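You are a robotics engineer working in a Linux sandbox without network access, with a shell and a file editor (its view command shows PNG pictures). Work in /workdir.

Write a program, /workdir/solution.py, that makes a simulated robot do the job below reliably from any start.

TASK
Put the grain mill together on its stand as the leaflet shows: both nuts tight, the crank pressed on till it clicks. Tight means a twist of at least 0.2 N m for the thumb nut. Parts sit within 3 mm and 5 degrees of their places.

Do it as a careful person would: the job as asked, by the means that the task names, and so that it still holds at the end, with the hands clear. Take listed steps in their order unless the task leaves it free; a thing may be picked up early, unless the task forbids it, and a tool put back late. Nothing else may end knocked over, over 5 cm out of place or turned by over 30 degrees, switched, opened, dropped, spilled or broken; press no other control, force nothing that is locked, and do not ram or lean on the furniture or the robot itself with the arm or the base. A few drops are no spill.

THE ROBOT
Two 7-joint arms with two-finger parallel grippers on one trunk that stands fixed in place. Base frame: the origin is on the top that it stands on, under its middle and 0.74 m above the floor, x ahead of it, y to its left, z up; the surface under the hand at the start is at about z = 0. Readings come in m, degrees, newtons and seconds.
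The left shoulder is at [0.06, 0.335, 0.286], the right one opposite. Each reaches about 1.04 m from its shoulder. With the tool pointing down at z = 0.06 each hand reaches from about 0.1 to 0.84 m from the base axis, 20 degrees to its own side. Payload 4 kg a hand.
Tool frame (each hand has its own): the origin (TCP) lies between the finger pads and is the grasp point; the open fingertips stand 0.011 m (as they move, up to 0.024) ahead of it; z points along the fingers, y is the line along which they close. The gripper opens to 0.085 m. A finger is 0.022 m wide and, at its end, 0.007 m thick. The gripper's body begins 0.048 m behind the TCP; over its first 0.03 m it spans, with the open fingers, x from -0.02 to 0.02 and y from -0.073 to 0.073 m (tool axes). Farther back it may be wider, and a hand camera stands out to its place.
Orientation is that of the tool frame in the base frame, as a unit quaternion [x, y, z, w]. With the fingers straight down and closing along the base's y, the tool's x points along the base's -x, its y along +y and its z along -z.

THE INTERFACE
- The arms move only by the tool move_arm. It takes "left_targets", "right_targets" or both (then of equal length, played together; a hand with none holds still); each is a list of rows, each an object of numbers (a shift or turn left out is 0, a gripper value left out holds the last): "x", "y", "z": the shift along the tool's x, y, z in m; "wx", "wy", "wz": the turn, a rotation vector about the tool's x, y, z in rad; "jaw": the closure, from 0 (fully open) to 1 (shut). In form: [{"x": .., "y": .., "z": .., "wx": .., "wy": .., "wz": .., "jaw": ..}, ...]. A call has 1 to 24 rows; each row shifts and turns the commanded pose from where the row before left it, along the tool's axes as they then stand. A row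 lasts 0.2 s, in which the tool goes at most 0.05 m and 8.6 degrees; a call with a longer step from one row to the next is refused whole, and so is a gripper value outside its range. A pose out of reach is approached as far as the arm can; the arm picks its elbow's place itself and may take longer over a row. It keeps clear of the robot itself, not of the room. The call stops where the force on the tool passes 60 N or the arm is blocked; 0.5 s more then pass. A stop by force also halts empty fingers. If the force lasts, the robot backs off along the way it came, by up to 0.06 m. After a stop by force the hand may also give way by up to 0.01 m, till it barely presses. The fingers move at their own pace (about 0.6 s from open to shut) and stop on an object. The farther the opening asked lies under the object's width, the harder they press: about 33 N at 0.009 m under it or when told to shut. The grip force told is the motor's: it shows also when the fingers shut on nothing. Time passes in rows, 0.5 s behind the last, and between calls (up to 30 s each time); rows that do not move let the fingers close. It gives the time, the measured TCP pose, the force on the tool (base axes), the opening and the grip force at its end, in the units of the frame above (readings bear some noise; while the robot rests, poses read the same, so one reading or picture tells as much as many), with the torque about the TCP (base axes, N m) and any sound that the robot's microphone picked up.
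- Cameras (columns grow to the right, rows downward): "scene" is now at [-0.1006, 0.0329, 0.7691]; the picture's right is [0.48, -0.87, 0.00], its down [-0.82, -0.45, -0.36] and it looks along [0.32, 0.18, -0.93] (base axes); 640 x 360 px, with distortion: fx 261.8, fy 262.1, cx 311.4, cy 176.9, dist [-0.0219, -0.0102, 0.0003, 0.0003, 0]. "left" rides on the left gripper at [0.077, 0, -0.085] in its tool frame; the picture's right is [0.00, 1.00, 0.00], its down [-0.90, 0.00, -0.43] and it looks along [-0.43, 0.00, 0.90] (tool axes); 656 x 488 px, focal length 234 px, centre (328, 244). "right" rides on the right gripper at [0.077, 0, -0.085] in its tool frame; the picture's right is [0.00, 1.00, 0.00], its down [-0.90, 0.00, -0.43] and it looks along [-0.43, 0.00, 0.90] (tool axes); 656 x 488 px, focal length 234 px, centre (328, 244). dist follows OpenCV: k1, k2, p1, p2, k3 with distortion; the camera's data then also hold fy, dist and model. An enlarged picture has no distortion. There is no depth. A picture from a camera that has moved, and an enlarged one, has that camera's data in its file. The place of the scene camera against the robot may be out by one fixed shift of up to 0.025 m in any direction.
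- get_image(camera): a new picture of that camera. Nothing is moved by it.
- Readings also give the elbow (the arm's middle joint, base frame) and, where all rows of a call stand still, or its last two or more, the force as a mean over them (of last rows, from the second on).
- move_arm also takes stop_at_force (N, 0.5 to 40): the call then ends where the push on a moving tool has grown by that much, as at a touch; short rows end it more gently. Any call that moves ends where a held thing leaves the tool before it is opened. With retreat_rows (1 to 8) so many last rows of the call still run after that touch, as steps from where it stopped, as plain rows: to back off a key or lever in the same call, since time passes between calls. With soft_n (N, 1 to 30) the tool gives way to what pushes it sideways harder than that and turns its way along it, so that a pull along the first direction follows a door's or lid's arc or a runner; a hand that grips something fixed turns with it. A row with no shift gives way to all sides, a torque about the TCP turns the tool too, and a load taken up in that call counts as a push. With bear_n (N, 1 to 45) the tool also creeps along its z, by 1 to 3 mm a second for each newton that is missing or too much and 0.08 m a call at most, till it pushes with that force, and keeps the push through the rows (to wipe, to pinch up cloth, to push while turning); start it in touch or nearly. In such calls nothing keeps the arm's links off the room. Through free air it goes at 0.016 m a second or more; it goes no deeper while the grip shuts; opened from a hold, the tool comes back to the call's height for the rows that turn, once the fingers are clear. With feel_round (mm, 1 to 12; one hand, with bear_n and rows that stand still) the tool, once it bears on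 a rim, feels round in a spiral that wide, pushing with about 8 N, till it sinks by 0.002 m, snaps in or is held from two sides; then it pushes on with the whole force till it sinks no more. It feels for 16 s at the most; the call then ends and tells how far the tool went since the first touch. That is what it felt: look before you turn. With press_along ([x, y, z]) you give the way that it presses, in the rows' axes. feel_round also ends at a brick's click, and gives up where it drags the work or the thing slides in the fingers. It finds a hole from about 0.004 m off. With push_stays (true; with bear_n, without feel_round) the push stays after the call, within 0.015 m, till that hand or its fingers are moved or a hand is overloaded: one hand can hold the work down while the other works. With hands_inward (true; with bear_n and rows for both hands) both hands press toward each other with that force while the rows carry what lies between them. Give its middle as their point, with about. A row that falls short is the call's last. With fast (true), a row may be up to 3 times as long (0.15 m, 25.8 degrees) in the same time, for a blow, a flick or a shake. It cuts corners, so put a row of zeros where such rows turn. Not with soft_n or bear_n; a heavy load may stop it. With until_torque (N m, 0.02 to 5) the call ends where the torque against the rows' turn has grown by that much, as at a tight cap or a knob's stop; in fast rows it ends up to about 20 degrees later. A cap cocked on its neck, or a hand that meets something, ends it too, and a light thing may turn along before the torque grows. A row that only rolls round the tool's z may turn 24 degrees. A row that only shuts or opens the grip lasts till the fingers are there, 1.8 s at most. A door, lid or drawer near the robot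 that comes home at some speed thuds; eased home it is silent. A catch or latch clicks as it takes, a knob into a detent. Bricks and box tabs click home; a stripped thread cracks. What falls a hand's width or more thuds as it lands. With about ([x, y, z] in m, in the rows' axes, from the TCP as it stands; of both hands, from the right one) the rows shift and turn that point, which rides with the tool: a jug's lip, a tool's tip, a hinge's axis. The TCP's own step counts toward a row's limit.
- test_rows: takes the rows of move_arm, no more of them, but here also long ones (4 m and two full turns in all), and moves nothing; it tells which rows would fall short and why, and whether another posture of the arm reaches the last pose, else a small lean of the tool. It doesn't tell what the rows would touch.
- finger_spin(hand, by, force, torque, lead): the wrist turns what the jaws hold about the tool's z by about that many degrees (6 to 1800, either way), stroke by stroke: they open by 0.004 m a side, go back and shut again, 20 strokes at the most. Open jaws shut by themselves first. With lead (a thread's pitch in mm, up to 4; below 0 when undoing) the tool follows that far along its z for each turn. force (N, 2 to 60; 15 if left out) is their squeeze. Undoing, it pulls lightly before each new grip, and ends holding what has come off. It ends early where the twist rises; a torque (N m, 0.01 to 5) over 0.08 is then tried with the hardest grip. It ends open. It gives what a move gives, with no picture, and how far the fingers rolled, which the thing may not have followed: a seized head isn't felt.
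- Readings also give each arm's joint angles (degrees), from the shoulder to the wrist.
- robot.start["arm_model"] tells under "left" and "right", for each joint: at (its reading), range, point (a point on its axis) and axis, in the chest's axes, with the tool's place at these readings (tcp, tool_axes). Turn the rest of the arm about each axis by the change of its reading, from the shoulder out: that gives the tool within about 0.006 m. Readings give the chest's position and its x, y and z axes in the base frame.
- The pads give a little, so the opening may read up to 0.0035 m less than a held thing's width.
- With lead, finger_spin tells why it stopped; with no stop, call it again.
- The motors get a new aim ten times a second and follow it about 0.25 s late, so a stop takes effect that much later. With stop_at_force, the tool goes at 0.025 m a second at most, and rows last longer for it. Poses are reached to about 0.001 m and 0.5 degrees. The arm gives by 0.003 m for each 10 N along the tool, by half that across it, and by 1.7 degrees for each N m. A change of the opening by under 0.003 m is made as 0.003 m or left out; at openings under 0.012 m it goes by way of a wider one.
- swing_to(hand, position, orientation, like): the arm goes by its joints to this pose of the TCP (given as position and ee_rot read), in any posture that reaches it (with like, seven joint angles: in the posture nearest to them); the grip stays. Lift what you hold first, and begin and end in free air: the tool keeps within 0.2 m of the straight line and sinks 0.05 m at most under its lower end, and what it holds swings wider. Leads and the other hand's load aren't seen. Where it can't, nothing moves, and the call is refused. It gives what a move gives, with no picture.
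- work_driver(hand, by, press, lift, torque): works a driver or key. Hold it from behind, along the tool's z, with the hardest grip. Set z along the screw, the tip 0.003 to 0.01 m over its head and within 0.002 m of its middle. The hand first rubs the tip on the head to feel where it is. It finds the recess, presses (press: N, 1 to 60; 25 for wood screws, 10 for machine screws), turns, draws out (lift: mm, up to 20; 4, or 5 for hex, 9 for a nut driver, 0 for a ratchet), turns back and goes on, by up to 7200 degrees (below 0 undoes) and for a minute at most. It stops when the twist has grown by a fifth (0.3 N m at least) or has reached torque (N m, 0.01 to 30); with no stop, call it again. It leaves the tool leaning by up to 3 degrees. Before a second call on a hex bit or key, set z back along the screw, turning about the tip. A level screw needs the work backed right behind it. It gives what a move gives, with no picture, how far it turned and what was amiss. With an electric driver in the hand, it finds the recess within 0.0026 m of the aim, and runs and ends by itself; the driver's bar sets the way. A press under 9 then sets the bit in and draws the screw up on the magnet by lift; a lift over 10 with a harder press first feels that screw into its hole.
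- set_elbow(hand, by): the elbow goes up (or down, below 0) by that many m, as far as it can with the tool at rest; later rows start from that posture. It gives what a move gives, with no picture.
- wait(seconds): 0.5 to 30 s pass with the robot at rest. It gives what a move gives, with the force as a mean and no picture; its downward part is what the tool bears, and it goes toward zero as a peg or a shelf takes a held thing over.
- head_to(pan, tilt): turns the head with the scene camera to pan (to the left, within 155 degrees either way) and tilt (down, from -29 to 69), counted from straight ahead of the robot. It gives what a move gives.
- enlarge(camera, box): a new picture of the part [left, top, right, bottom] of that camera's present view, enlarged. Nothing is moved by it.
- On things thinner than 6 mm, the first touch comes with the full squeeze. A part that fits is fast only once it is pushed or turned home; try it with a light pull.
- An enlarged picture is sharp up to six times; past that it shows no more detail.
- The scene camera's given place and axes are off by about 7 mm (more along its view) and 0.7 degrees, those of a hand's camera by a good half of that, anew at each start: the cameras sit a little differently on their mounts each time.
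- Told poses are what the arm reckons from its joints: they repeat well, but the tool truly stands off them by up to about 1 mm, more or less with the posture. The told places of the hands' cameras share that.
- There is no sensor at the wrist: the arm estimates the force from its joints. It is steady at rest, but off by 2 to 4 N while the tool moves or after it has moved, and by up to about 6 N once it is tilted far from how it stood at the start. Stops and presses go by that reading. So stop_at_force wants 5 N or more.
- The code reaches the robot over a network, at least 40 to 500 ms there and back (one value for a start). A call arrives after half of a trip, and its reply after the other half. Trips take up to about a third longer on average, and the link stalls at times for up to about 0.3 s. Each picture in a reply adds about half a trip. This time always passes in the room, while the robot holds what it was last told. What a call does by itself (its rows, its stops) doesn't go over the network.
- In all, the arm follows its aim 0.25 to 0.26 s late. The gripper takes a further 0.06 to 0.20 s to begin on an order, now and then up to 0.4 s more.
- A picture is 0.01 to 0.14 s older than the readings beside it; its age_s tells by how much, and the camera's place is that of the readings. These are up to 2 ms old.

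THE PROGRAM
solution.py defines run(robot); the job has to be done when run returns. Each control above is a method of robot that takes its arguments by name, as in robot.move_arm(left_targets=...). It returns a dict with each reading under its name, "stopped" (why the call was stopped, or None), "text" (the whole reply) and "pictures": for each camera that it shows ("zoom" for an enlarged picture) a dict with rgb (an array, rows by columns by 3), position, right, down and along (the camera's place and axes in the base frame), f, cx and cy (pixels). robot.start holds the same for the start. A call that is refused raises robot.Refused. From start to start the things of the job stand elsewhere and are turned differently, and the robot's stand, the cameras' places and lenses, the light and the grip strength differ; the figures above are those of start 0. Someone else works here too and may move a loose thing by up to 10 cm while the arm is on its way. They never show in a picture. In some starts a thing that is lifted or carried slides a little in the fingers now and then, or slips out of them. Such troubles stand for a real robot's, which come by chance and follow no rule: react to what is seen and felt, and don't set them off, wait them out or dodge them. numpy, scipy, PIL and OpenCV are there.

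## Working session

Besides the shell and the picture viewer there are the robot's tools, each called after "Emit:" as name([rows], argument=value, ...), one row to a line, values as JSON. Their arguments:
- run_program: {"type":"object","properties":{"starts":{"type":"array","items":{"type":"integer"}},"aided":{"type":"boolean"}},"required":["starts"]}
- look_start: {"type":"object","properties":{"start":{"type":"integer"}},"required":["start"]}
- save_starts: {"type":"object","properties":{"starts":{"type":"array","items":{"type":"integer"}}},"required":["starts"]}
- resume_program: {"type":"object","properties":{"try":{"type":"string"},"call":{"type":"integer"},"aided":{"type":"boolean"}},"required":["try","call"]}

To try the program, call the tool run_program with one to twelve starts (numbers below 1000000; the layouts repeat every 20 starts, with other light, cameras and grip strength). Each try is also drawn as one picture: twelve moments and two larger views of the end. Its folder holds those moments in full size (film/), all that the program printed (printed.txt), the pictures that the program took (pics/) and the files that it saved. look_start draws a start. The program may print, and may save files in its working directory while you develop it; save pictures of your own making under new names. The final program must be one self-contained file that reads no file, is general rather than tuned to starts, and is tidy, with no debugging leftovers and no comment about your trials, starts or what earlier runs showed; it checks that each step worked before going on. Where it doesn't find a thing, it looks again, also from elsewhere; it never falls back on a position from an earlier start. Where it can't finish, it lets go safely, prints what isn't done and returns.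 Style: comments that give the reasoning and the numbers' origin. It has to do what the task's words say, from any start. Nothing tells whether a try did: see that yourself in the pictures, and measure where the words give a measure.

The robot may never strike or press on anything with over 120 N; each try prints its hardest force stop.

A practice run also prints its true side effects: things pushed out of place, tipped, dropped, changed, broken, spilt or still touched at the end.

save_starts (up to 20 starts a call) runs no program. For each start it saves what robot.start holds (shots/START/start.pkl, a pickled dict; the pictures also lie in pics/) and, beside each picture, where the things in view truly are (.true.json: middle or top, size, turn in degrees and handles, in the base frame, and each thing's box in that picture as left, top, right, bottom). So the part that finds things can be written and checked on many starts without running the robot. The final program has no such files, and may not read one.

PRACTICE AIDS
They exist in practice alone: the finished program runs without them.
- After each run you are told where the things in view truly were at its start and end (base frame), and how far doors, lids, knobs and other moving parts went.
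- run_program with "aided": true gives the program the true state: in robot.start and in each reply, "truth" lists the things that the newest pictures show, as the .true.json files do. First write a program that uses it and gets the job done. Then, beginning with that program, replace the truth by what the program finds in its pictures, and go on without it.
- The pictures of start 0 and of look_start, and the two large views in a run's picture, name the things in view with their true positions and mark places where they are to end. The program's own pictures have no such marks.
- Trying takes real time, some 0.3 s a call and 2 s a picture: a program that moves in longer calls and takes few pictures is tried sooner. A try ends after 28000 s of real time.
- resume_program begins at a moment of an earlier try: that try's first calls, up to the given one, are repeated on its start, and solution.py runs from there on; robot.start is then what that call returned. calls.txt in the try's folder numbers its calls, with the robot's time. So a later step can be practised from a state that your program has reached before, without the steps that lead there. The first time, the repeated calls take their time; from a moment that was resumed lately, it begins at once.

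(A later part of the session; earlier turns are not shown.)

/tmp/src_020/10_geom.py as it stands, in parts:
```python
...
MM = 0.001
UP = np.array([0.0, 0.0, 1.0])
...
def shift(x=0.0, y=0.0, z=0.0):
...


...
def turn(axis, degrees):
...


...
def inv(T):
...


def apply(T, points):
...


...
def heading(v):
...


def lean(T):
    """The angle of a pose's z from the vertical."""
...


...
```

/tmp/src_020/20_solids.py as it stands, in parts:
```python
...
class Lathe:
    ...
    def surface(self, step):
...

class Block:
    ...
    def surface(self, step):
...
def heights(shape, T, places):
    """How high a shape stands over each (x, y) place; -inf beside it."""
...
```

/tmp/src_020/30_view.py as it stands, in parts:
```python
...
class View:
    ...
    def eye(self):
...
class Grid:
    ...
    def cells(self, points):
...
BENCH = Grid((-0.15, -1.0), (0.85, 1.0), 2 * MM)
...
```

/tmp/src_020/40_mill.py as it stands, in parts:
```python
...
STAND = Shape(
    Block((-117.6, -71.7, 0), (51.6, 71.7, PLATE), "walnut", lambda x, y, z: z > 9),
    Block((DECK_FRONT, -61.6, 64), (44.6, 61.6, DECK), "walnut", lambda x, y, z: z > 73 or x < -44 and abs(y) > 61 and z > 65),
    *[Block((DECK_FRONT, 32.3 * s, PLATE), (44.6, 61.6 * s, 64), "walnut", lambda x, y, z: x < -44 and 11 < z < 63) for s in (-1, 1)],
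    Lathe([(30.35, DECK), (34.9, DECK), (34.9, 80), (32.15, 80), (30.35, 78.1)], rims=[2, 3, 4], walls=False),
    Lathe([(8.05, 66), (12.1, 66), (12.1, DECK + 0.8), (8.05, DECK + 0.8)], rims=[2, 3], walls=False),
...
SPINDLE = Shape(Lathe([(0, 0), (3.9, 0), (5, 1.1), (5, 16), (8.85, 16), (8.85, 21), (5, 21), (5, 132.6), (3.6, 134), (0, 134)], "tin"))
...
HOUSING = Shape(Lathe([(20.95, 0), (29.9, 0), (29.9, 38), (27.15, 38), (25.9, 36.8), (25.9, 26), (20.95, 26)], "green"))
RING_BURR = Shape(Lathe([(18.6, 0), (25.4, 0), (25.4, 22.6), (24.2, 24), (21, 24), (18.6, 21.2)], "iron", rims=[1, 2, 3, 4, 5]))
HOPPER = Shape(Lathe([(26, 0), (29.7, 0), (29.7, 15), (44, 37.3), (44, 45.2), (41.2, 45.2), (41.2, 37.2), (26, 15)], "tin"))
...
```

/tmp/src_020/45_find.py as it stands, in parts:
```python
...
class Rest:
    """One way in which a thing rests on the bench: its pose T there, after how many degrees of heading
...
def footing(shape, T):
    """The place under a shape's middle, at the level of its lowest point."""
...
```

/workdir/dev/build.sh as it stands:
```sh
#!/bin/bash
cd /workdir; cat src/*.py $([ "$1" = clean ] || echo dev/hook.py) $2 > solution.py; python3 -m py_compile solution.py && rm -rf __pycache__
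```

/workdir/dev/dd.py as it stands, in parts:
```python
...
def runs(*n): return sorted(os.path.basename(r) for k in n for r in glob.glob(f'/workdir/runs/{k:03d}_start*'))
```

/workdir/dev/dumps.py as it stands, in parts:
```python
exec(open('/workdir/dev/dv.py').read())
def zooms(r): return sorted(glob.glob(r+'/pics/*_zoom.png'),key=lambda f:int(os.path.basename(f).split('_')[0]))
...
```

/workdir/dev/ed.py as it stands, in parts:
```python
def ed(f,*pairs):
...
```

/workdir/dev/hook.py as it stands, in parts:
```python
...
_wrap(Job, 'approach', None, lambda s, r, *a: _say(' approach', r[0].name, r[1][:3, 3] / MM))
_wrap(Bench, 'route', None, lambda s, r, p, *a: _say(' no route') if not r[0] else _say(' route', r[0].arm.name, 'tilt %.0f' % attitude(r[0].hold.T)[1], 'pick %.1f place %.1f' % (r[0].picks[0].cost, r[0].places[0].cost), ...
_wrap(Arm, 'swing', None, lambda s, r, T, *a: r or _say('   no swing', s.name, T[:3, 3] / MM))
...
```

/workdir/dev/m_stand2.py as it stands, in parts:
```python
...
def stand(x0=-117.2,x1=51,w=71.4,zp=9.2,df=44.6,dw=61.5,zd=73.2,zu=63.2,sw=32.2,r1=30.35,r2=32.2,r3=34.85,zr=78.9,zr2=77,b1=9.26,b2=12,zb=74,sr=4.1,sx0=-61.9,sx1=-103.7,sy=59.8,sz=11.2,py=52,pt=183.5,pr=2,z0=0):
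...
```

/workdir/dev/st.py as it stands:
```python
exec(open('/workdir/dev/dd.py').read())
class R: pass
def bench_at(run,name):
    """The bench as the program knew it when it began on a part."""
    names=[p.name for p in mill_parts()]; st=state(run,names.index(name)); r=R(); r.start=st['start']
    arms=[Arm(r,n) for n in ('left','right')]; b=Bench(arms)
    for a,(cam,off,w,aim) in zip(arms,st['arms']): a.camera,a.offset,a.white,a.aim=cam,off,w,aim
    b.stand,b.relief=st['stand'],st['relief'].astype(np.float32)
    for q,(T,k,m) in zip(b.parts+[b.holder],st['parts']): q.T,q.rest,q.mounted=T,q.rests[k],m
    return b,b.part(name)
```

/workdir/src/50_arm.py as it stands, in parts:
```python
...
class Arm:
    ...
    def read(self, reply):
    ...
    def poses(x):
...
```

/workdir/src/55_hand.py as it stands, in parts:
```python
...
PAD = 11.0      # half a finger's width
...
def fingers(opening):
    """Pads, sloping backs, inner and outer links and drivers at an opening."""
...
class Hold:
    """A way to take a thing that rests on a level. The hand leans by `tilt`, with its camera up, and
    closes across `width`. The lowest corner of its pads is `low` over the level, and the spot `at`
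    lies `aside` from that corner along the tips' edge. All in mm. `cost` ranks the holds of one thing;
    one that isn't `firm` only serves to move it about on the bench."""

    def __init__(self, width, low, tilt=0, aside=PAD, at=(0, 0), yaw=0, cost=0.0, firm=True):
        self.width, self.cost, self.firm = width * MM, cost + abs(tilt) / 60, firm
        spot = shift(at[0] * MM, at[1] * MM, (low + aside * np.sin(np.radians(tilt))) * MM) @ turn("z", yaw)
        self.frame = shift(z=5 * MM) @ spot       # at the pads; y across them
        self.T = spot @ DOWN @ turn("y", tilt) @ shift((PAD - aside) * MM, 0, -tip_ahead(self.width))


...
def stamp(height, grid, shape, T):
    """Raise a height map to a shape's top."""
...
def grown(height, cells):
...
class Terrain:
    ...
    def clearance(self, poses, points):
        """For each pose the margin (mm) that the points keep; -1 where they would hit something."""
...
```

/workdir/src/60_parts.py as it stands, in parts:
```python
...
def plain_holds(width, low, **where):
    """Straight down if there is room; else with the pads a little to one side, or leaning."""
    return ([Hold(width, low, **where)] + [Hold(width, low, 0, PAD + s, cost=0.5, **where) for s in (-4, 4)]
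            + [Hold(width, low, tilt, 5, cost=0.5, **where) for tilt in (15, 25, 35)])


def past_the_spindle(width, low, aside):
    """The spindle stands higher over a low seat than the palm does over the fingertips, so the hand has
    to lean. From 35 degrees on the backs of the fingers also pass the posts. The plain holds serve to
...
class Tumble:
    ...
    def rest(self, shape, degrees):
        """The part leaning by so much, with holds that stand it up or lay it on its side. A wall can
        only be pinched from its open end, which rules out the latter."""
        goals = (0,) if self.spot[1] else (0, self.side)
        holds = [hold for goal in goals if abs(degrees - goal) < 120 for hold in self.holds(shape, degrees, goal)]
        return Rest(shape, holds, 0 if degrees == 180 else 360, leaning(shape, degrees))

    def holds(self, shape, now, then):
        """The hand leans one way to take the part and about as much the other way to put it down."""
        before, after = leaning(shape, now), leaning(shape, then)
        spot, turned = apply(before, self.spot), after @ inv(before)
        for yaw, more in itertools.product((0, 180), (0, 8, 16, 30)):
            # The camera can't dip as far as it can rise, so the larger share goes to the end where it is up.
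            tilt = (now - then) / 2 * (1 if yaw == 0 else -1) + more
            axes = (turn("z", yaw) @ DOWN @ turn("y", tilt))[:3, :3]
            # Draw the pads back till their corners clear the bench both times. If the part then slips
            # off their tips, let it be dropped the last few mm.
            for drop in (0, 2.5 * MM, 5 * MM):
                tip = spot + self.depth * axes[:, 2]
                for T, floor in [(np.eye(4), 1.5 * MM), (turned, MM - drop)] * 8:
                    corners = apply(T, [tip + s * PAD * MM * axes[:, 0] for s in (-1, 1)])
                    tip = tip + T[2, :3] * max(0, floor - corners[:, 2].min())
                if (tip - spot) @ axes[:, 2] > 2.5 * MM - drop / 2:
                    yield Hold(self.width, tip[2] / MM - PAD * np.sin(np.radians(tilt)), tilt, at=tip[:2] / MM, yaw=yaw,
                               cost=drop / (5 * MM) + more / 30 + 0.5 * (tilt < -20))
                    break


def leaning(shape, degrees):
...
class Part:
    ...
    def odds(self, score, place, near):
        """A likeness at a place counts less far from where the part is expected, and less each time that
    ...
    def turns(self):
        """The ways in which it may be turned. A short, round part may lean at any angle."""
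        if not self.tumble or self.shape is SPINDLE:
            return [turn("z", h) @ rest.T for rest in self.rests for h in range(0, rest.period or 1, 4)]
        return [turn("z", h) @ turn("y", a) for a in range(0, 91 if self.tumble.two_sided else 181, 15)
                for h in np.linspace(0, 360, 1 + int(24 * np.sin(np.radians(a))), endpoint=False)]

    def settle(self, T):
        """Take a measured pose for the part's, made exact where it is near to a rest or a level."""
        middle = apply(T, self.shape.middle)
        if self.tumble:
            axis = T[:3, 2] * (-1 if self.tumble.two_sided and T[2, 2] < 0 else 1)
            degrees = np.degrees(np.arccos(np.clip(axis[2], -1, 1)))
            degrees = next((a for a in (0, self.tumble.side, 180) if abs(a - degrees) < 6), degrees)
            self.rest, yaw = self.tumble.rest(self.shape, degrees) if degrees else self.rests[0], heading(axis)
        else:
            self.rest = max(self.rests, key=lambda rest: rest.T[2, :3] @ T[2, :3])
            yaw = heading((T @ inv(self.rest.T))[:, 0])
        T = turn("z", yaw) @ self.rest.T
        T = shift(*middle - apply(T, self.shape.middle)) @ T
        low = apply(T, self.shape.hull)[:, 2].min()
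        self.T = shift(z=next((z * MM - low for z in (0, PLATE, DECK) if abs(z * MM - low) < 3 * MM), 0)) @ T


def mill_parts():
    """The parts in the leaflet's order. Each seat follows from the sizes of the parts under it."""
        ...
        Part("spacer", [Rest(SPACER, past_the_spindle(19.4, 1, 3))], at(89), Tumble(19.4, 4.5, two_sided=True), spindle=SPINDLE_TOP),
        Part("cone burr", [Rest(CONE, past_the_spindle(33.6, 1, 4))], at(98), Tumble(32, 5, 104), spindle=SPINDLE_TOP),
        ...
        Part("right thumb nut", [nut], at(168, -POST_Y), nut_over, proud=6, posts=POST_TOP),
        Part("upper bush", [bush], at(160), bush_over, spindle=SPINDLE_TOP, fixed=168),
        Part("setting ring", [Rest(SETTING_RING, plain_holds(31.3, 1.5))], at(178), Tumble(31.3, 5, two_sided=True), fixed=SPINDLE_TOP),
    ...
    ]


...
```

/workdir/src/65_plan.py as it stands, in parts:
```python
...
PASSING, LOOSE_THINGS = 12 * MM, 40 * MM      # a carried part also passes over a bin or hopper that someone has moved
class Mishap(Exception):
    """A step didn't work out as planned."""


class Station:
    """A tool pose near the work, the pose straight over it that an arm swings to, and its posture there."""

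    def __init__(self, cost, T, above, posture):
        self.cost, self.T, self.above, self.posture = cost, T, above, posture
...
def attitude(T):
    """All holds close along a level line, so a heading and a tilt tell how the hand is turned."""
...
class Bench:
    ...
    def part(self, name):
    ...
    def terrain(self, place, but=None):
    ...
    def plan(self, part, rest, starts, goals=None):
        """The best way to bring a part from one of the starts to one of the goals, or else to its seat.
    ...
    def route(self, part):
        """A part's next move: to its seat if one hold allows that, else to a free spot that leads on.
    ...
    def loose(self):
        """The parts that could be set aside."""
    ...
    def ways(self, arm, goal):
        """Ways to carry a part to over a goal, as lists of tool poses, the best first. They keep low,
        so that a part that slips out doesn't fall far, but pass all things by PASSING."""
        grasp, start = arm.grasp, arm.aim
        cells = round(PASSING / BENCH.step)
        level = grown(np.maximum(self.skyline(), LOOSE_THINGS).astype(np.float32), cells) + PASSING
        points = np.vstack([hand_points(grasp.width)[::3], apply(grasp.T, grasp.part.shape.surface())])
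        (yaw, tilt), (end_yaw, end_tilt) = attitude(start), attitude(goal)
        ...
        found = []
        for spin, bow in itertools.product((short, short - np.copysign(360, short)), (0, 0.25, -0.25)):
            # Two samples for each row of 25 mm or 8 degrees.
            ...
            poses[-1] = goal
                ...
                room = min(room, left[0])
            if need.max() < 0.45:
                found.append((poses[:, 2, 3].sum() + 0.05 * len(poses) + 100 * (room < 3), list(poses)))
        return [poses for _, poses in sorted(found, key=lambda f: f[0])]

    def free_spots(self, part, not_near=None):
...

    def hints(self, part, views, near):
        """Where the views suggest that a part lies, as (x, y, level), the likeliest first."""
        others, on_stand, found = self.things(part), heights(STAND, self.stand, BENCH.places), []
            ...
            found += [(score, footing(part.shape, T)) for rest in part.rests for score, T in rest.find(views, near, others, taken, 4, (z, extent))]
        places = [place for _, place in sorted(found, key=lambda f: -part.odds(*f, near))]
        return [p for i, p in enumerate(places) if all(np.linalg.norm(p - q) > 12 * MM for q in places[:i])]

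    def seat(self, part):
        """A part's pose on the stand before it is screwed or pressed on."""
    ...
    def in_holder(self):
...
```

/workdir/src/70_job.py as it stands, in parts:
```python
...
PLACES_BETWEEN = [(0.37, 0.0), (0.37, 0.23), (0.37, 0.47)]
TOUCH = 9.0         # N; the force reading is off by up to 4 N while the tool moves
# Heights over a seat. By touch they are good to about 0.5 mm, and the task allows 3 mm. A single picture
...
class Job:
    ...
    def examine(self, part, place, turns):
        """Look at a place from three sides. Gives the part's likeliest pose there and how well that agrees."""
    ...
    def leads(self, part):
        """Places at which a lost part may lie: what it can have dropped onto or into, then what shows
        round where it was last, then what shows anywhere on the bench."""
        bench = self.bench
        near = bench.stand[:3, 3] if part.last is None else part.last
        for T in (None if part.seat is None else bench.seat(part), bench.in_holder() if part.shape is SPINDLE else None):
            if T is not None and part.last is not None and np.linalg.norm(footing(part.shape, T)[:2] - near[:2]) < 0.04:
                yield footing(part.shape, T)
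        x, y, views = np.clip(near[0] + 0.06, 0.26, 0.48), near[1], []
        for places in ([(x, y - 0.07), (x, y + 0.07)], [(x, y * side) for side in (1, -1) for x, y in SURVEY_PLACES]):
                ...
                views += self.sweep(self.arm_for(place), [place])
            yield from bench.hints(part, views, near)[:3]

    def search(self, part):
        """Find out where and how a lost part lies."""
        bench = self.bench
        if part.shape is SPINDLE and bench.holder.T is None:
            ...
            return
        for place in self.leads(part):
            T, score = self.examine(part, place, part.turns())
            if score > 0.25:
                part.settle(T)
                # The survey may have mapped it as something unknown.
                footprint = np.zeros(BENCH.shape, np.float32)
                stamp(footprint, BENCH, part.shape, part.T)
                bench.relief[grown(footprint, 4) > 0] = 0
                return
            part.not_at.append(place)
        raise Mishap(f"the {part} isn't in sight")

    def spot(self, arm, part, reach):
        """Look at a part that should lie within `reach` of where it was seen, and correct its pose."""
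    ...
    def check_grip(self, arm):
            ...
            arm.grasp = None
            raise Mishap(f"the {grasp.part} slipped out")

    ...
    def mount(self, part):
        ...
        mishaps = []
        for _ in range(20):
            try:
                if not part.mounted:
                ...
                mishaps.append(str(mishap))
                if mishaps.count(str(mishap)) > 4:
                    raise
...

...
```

```bash
cd /workdir; cp -r src /workdir/dev/src_023; cat dev/ed.py; cat > /tmp/e1.py <<'EOF'
import sys; sys.path.insert(0,'/workdir/dev'); from ed import ed
ed('55_hand.py',
'''    """A way to take a thing that rests on a level. The hand leans by `tilt`, with its camera up, and
    closes across `width`.''', '''    """A way to take a thing that rests on a level. The hand leans by `tilt`, which raises its camera,
    and closes across `width`.''',
'''(low + aside * np.sin(np.radians(tilt))) * MM)''', '''(low + aside * np.sin(np.radians(abs(tilt)))) * MM)''',
'''shift((PAD - aside) * MM, 0,''', '''shift((PAD - aside) * (-MM if tilt < 0 else MM), 0,''')
ed('60_parts.py',
'''for tilt in (15, 25, 35)])


def past''', '''for tilt in (15, 25, 35)]
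            + [Hold(width, low, tilt, 5, cost=2, firm=False, **where) for tilt in (-20, 45)])


def past''',
'''        return Rest(shape, holds, 0 if degrees == 180 else 360, leaning(shape, degrees))
''', '''        if not self.spot[1] and abs(degrees - self.side) < 20:
            holds += self.ways_out(shape, degrees)
        return Rest(shape, holds, 0 if degrees == 180 else 360, leaning(shape, degrees))

    def ways_out(self, shape, degrees):
        """Holds that lift it out of a tight corner as it lies: anywhere along the spindle's shaft, and
        across the ends of a short part."""
        T, length = leaning(shape, degrees), shape.size[2] / MM
        if shape is SPINDLE:
            spots = [(self.width, apply(T, h * MM * UP) / MM, 0) for h in (6, 40, 70, 100, 128)]
        else:
            spots = [(length, apply(T, shape.middle) / MM, 90)]
        return [Hold(width, max(1.5, z - 7, z + self.width / 2 - 20), tilt, 7, (x, 0), yaw + more, 2, False)
                for width, (x, _, z), yaw in spots for more in (0, 180) for tilt in (0, -20, 20, 40)]
''',
'''tip[2] / MM - PAD * np.sin(np.radians(tilt)), tilt''', '''tip[2] / MM - PAD * np.sin(np.radians(abs(tilt))), tilt''',
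'''        """The ways in which it may be turned. A short, round part may lean at any angle."""
        if not self.tumble or self.shape is SPINDLE:
            return [turn("z", h) @ rest.T for rest in self.rests for h in range(0, rest.period or 1, 4)]
''', '''        """The ways in which it may be turned. A short, round part may lean at any angle, and the
        spindle may lie with one end on something."""
        if not self.tumble:
            return [turn("z", h) @ rest.T for rest in self.rests for h in range(0, rest.period or 1, 4)]
        if self.shape is SPINDLE:
            return [np.eye(4)] + [turn("z", h) @ turn("y", self.tumble.side + a) for a in (-14, 0, 14) for h in range(0, 360, 4)]
''',
'''            degrees = next((a for a in (0, self.tumble.side, 180) if abs(a - degrees) < 6), degrees)
''', '''            slack = 1.5 if self.shape is SPINDLE and degrees > 45 else 6       # 2 mm at its ends
            degrees = next((a for a in (0, self.tumble.side, 180) if abs(a - degrees) < slack), degrees)
''')
ed('65_plan.py',
'''    """A step didn't work out as planned."""

''', '''    """A step didn't work out as planned."""


class Slip(Mishap):
    """A part left the fingers. That comes by chance, so it tells nothing against the plan."""

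''',
'''        places = [place for _, place in sorted(found, key=lambda f: -part.odds(*f, near))]
''', '''        places = [place for _, place in sorted(found, key=lambda f: -part.odds(*f, near)) if not self.at_the_back(place)]
''',
'''    def hints(self, part, views, near):
''', '''    def at_the_back(self, place):
        """Whether a place is on the wall or a leaflet, whose edges and drawings can look like parts."""
        labels = ndimage.label(grown(self.relief, 4) > 8 * MM)[0]
        return labels[BENCH.cells(place)] == labels[-1, 0] > 0

    def hints(self, part, views, near):
''')
ed('70_job.py',
'''        round where it was last, then what shows anywhere on the bench."""
        bench = self.bench
        near = bench.stand[:3, 3] if part.last is None else part.last
        for T in (None if part.seat is None else bench.seat(part), bench.in_holder() if part.shape is SPINDLE else None):
            if T is not None and part.last is not None and np.linalg.norm(footing(part.shape, T)[:2] - near[:2]) < 0.04:
                yield footing(part.shape, T)
''', '''        round where it was last, then what shows anywhere on the bench, then the inside of hollow parts."""
        bench = self.bench
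        near = bench.stand[:3, 3] if part.last is None else part.last
        if part.seat is not None and part.last is not None and np.linalg.norm((footing(part.shape, bench.seat(part)) - near)[:2]) < 0.04:
            yield footing(part.shape, bench.seat(part))
        if part.shape is SPINDLE:
            yield footing(SPINDLE, bench.in_holder())
''',
'''            yield from bench.hints(part, views, near)[:3]
''', '''            yield from bench.hints(part, views, near)[:3]
        for other in bench.loose():
            if other.shape in (HOPPER, HOUSING, RING_BURR) and part.shape.size.max() < other.shape.size[0]:
                yield footing(other.shape, other.T)
''',
'''        for place in self.leads(part):
            T, score = self.examine(part, place, part.turns())
            if score > 0.25:
                part.settle(T)
                # The survey may have mapped it as something unknown.
                footprint = np.zeros(BENCH.shape, np.float32)
                stamp(footprint, BENCH, part.shape, part.T)
                bench.relief[grown(footprint, 4) > 0] = 0
                return
            part.not_at.append(place)
        raise Mishap(f"the {part} isn't in sight")
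''', '''        best, agreement, tried = None, FAINT, []
        for place in self.leads(part):
            if all(np.linalg.norm(place - other) > 8 * MM for other in tried):
                tried.append(place)
                T, score = self.examine(part, place, part.turns())
                if score > agreement and not bench.at_the_back(footing(part.shape, T)):
                    best, agreement = T, score
                else:
                    part.not_at.append(place)
                if agreement > CLEAR:
                    break
        if best is None:
            raise Mishap(f"the {part} isn't in sight")
        part.settle(best)
        # The survey may have mapped it as something unknown.
        footprint = np.zeros(BENCH.shape, np.float32)
        stamp(footprint, BENCH, part.shape, part.T)
        bench.relief[grown(footprint, 4) > 0] = 0
''',
'''TOUCH = 9.0 ''', '''# How well a close look has to agree with a part: to count at all, and to end the search.
FAINT, CLEAR = 0.25, 0.34
TOUCH = 9.0 ''',
'''            raise Mishap(f"the {grasp.part} slipped out")''', '''            raise Slip(f"the {grasp.part} slipped out")''',
'''        for _ in range(20):
            try:''', '''        for _ in range(50):
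            try:''',
'''                if mishaps.count(str(mishap)) > 4:''', '''                if mishaps.count(str(mishap)) > (15 if isinstance(mishap, Slip) else 4):''')
EOF
python3 /tmp/e1.py; grep -n "def cells" -A6 src/*.py; grep -n "^BENCH\b\|^BENCH =" src/*.py; sed -n 1,30p dev/dumps.py
```

```text
def ed(f,*pairs):
    p='/workdir/src/'+f if '/' not in f else '/workdir/'+f; s=open(p).read()
    for a,b in zip(pairs[::2],pairs[1::2]):
        if isinstance(a,tuple):
            i=s.index(a[0]); j=s.index(a[1],i) if a[1] else len(s); s=s[:i]+b+s[j:]
        else:
            assert s.count(a)==1,(s.count(a),a); s=s.replace(a,b)
    open(p,'w').write(s)
src/30_view.py:88:    def cells(self, points):
src/30_view.py-89-        at = np.clip(np.round((points[..., :2] - self.low) / self.step).astype(int), 0, np.array(self.shape) - 1)
src/30_view.py-90-        return at[..., 0], at[..., 1]
src/30_view.py-91-
src/30_view.py-92-
src/30_view.py-93-BENCH = Grid((-0.15, -1.0), (0.85, 1.0), 2 * MM)
src/30_view.py-94-BENCH_RGB = np.array([140.0, 118.0, 85.0])
src/30_view.py:93:BENCH = Grid((-0.15, -1.0), (0.85, 1.0), 2 * MM)
exec(open('/workdir/dev/dv.py').read())
def zooms(r): return sorted(glob.glob(r+'/pics/*_zoom.png'),key=lambda f:int(os.path.basename(f).split('_')[0]))
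def load(run,n):
    d=pickle.load(open(glob.glob(f'/workdir/runs/{run}*/v{int(n):03d}.pkl')[0] if n is not None else run,'rb'))
    pic=dict(d['pic']); pic['rgb']=cv2.imdecode(pic['rgb'],1) if 'rgb' in pic else np.array(Image.open(zooms(os.path.dirname(run))[d['call']]).convert('RGB'))
    v=View(pic,None,d['bench']); v.T=d['camT']
    if d['tool'] is not None: v.covers=[(fingers(d['opening']),d['tool'])]
    d['view']=v; d['name']=d['shape']
    d['shape']=globals()[d['shape']] if d['shape'] else (LOADED_HOLDER.shape if d['tag']=='judge' else Shape(*POSTS))
    d['others']=[(globals()[s],T) for s,T in d['others']]
    return d
def draw(d,plain=False):
    v=d['view']; im=(255*(v.rgb/255.)**0.7).astype(np.uint8)
    if not plain:
        tr=Trace(v,d['shape'],d['T'],2,d['others'],spacing=9); o,w=tr.match()
        for p,oo,ww in zip(tr.at,o,w):
            cv2.circle(im,tuple(np.round(p*4).astype(int)),7,(0,255,0) if abs(oo)<1.3 and ww>0.3 else (255,0,255),-1,cv2.LINE_AA,2)
    return im
if __name__=='__main__':
    ims=[];L=[];run=None
    for a in sys.argv[1:]:
        if '_' in a: run=a+'/' if False else a; continue
        d=pickle.load(open(f'/workdir/runs/{run}/v{int(a.rstrip("p")):03d}.pkl','rb')); d=load(f'/workdir/runs/{run}/v{int(a.rstrip("p")):03d}.pkl',None)
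        ims.append(draw(d,a.endswith('p'))); L.append(f"{run[-7:]} {a} {d['tag']} {d['score']:.2f}")
    n=len(ims); grid(ims,min(n,3 if n<=6 else 4),cell=(440,330) if n<=6 else (340,253),rot=False,labels=L)
```

```bash
cd /workdir; cat > /tmp/e2.py <<'EOF'
import sys; sys.path.insert(0,'/workdir/dev'); from ed import ed
ed('65_plan.py',
'''They keep low,
        so that a part that slips out doesn't fall far, but pass all things by PASSING."""
        grasp, start = arm.grasp, arm.aim
        cells = round(PASSING / BENCH.step)
        level = grown(np.maximum(self.skyline(), LOOSE_THINGS).astype(np.float32), cells) + PASSING
''', '''They pass all
        things by PASSING, but keep low and over bare bench, where a part that slips out does least harm."""
        grasp, start = arm.grasp, arm.aim
        skyline = grown(self.skyline(), round(PASSING / BENCH.step))
        level = np.maximum(skyline, LOOSE_THINGS) + PASSING
''',
'''(0, 0.25, -0.25)):''', '''(0, 0.2, -0.2, 0.4, -0.4)):''',
'''            if need.max() < 0.45:
                found.append((poses[:, 2, 3].sum() + 0.05 * len(poses) + 100 * (room < 3), list(poses)))
''', '''            if need.max() < 0.45:
                over_things = skyline[BENCH.cells(poses[:, :3, 3])] > 0
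                found.append(((poses[:, 2, 3] + 0.05 + 0.3 * over_things).sum() + 100 * (room < 3), list(poses)))
''')
EOF
python3 /tmp/e2.py; dev/build.sh; head -20 dev/dv.py; cat > /tmp/t1.py <<'EOF'
exec(open('/workdir/dev/st.py').read())
import time
def case(run,name,place,yaw,deg):
    b,p=bench_at(run,name)
    for q in b.parts: q.done=q.mounted
    T=turn('z',yaw)@leaning(p.shape,deg); T=shift(*np.array(place)*MM-footing(p.shape,T))@T
    p.settle(T); t=time.time(); plan,rest=b.route(p)
    print(run,name,place,yaw,plan and (plan.arm.name,'w %.0f'%(plan.hold.width/MM),'tilt %.0f'%attitude(plan.hold.T)[1],plan.hold.firm,'%.1f'%plan.cost,rest and p.rests.index(rest)),'%.1fs'%(time.time()-t),flush=True)
print(bench_at('023_start43','upper bush')[0].stand[:3,3],bench_at('023_start44','spindle')[0].stand[:3,3])
for yaw in range(0,180,30): case('023_start43','upper bush',(351.6,162.4,0),yaw,90)
for yaw in (70,90,110,250,270,290): case('023_start44','spindle',(310.3,5.4,10),yaw,92)
EOF
export OMP_NUM_THREADS=1; python3 /tmp/t1.py
```

```text
import glob, json, pickle, sys, os, time
ROOT='/workdir/'
def load_src(upto='99'):
    return ''.join(open(f).read() for f in sorted(glob.glob(ROOT+'src/*.py')) if os.path.basename(f)[:2]<=upto)
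exec(compile(load_src(os.environ.get('UPTO','89')),'src','exec'))
np.set_printoptions(precision=4,suppress=True,linewidth=200)
from PIL import Image
def loadpic(path):
    d=json.load(open(path[:-4]+'.json'))
    for k in ('position','right','down','along'): d[k]=np.array(d[k])
    d['rgb']=np.array(Image.open(path).convert('RGB'))
    return d
def told(p): return pose(Rotation.from_matrix(np.column_stack([p['right'],p['down'],p['along']])).as_matrix(),p['position'])
def overlay(view, things, k=2, gamma=0.7, crop=None):
    im=cv2.resize((255*(view.rgb/255.)**gamma).astype(np.uint8),None,fx=k,fy=k,interpolation=cv2.INTER_CUBIC)
    pts=[]
    for shape,T in things:
        tr=Trace(view,shape,T,2,others=[t for t in things if t[0] is not shape or t[1] is not T],spacing=5)
        o,w=tr.match()
        for p,oo,ww in zip(tr.at,o,w):
[ 0.38    0.0504 -0.    ] [ 0.3802  0.0499 -0.    ]
023_start43 upper bush (351.6, 162.4, 0) 0 ('left', 'w 17', 'tilt -20', False, '8.4', 1) 18.4s
023_start43 upper bush (351.6, 162.4, 0) 30 ('left', 'w 24', 'tilt 45', True, '6.7', 0) 2.1s
023_start43 upper bush (351.6, 162.4, 0) 60 ('left', 'w 24', 'tilt 61', True, '5.6', 0) 2.2s
023_start43 upper bush (351.6, 162.4, 0) 90 ('left', 'w 24', 'tilt 53', True, '7.0', 0) 2.2s
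023_start43 upper bush (351.6, 162.4, 0) 120 ('right', 'w 24', 'tilt -15', True, '4.5', 1) 19.0s
023_start43 upper bush (351.6, 162.4, 0) 150 ('right', 'w 24', 'tilt -29', True, '5.2', 0) 2.1s
023_start44 spindle (310.3, 5.4, 10) 70 ('right', 'w 10', 'tilt -20', False, '5.0', 1) 6.1s
023_start44 spindle (310.3, 5.4, 10) 90 ('right', 'w 10', 'tilt -0', False, '4.7', 1) 6.1s
023_start44 spindle (310.3, 5.4, 10) 110 ('right', 'w 10', 'tilt -38', True, '8.5', None) 1.6s
023_start44 spindle (310.3, 5.4, 10) 250 ('right', 'w 10', 'tilt -0', True, '5.0', None) 1.7s
023_start44 spindle (310.3, 5.4, 10) 270 ('right', 'w 10', 'tilt -0', True, '4.6', None) 1.6s
023_start44 spindle (310.3, 5.4, 10) 290 ('right', 'w 10', 'tilt 46', True, '5.6', None) 1.6s
```

```bash
cd /workdir; cat > dev/t_fallen.py <<'EOF'
exec(open('/workdir/dev/st.py').read())
import time
rng=np.random.default_rng(int(sys.argv[1]))
names=[p.name for p in mill_parts()]; R22=runs(22)
for n in range(int(sys.argv[2])):
    run=R22[rng.integers(len(R22))]; name=names[rng.integers(len(names))]
    b,p=bench_at(run,name)
    if p.T is None: continue
    for k in range(200):
        a=rng.random()*2*np.pi; r=0.05+0.11*rng.random()
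        place=apply(b.stand,(-0.03+r*np.cos(a),r*np.sin(a),0))
        if p.tumble: R=leaning(p.shape,p.tumble.side if p.shape is SPINDLE else rng.choice([0,p.tumble.side,p.tumble.side,0 if p.tumble.two_sided else 180]))
        else: R=p.rests[rng.integers(len(p.rests))].T
        T=turn('z',rng.random()*360)@R
        on=heights(STAND,b.stand,place[None,None,:])[0,0]
        if np.isfinite(on) and on>0.02: continue
        place[2]=on if np.isfinite(on) else 0
        T=shift(*place-footing(p.shape,T))@T
        if b.terrain(place,p).clearance([shift(z=1.5*MM)@T],p.shape.surface())[0]>=0 and not b.at_the_back(place): break
    p.settle(T); t=time.time(); plan,rest=b.route(p)
    near=min((np.linalg.norm(q.T[:2,3]-place[:2]) for q in b.loose() if q is not p),default=9)
    print(run[-7:],name,np.round(apply(inv(b.stand),place)/MM),'lean %.0f'%lean(p.T),'head %.0f'%heading(p.T[:3,2] if p.tumble else p.T[:3,0]),'OK %.1f'%plan.cost if plan else 'NONE nearest loose %.0f'%(near/MM),'%.0fs'%(time.time()-t),flush=True)
EOF
export OMP_NUM_THREADS=1; nohup nice python3 dev/t_fallen.py 1 220 > /tmp/fallen1.txt 2>&1 &
sleep 20; cat /tmp/fallen1.txt; dev/build.sh dev dev/x_drop.py
```

```text
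Traceback (most recent call last):
  File "/workdir/dev/t_fallen.py", line 15, in <module>
    on=heights(STAND,b.stand,place[None,None,:])[0,0]
       ~~~~~~~^^^^^^^^^^^^^^^^^^^^^^^^^^^^^^^^^^
  File "src", line 200, in heights
ValueError: cannot reshape array of size 3 into shape (2)
```

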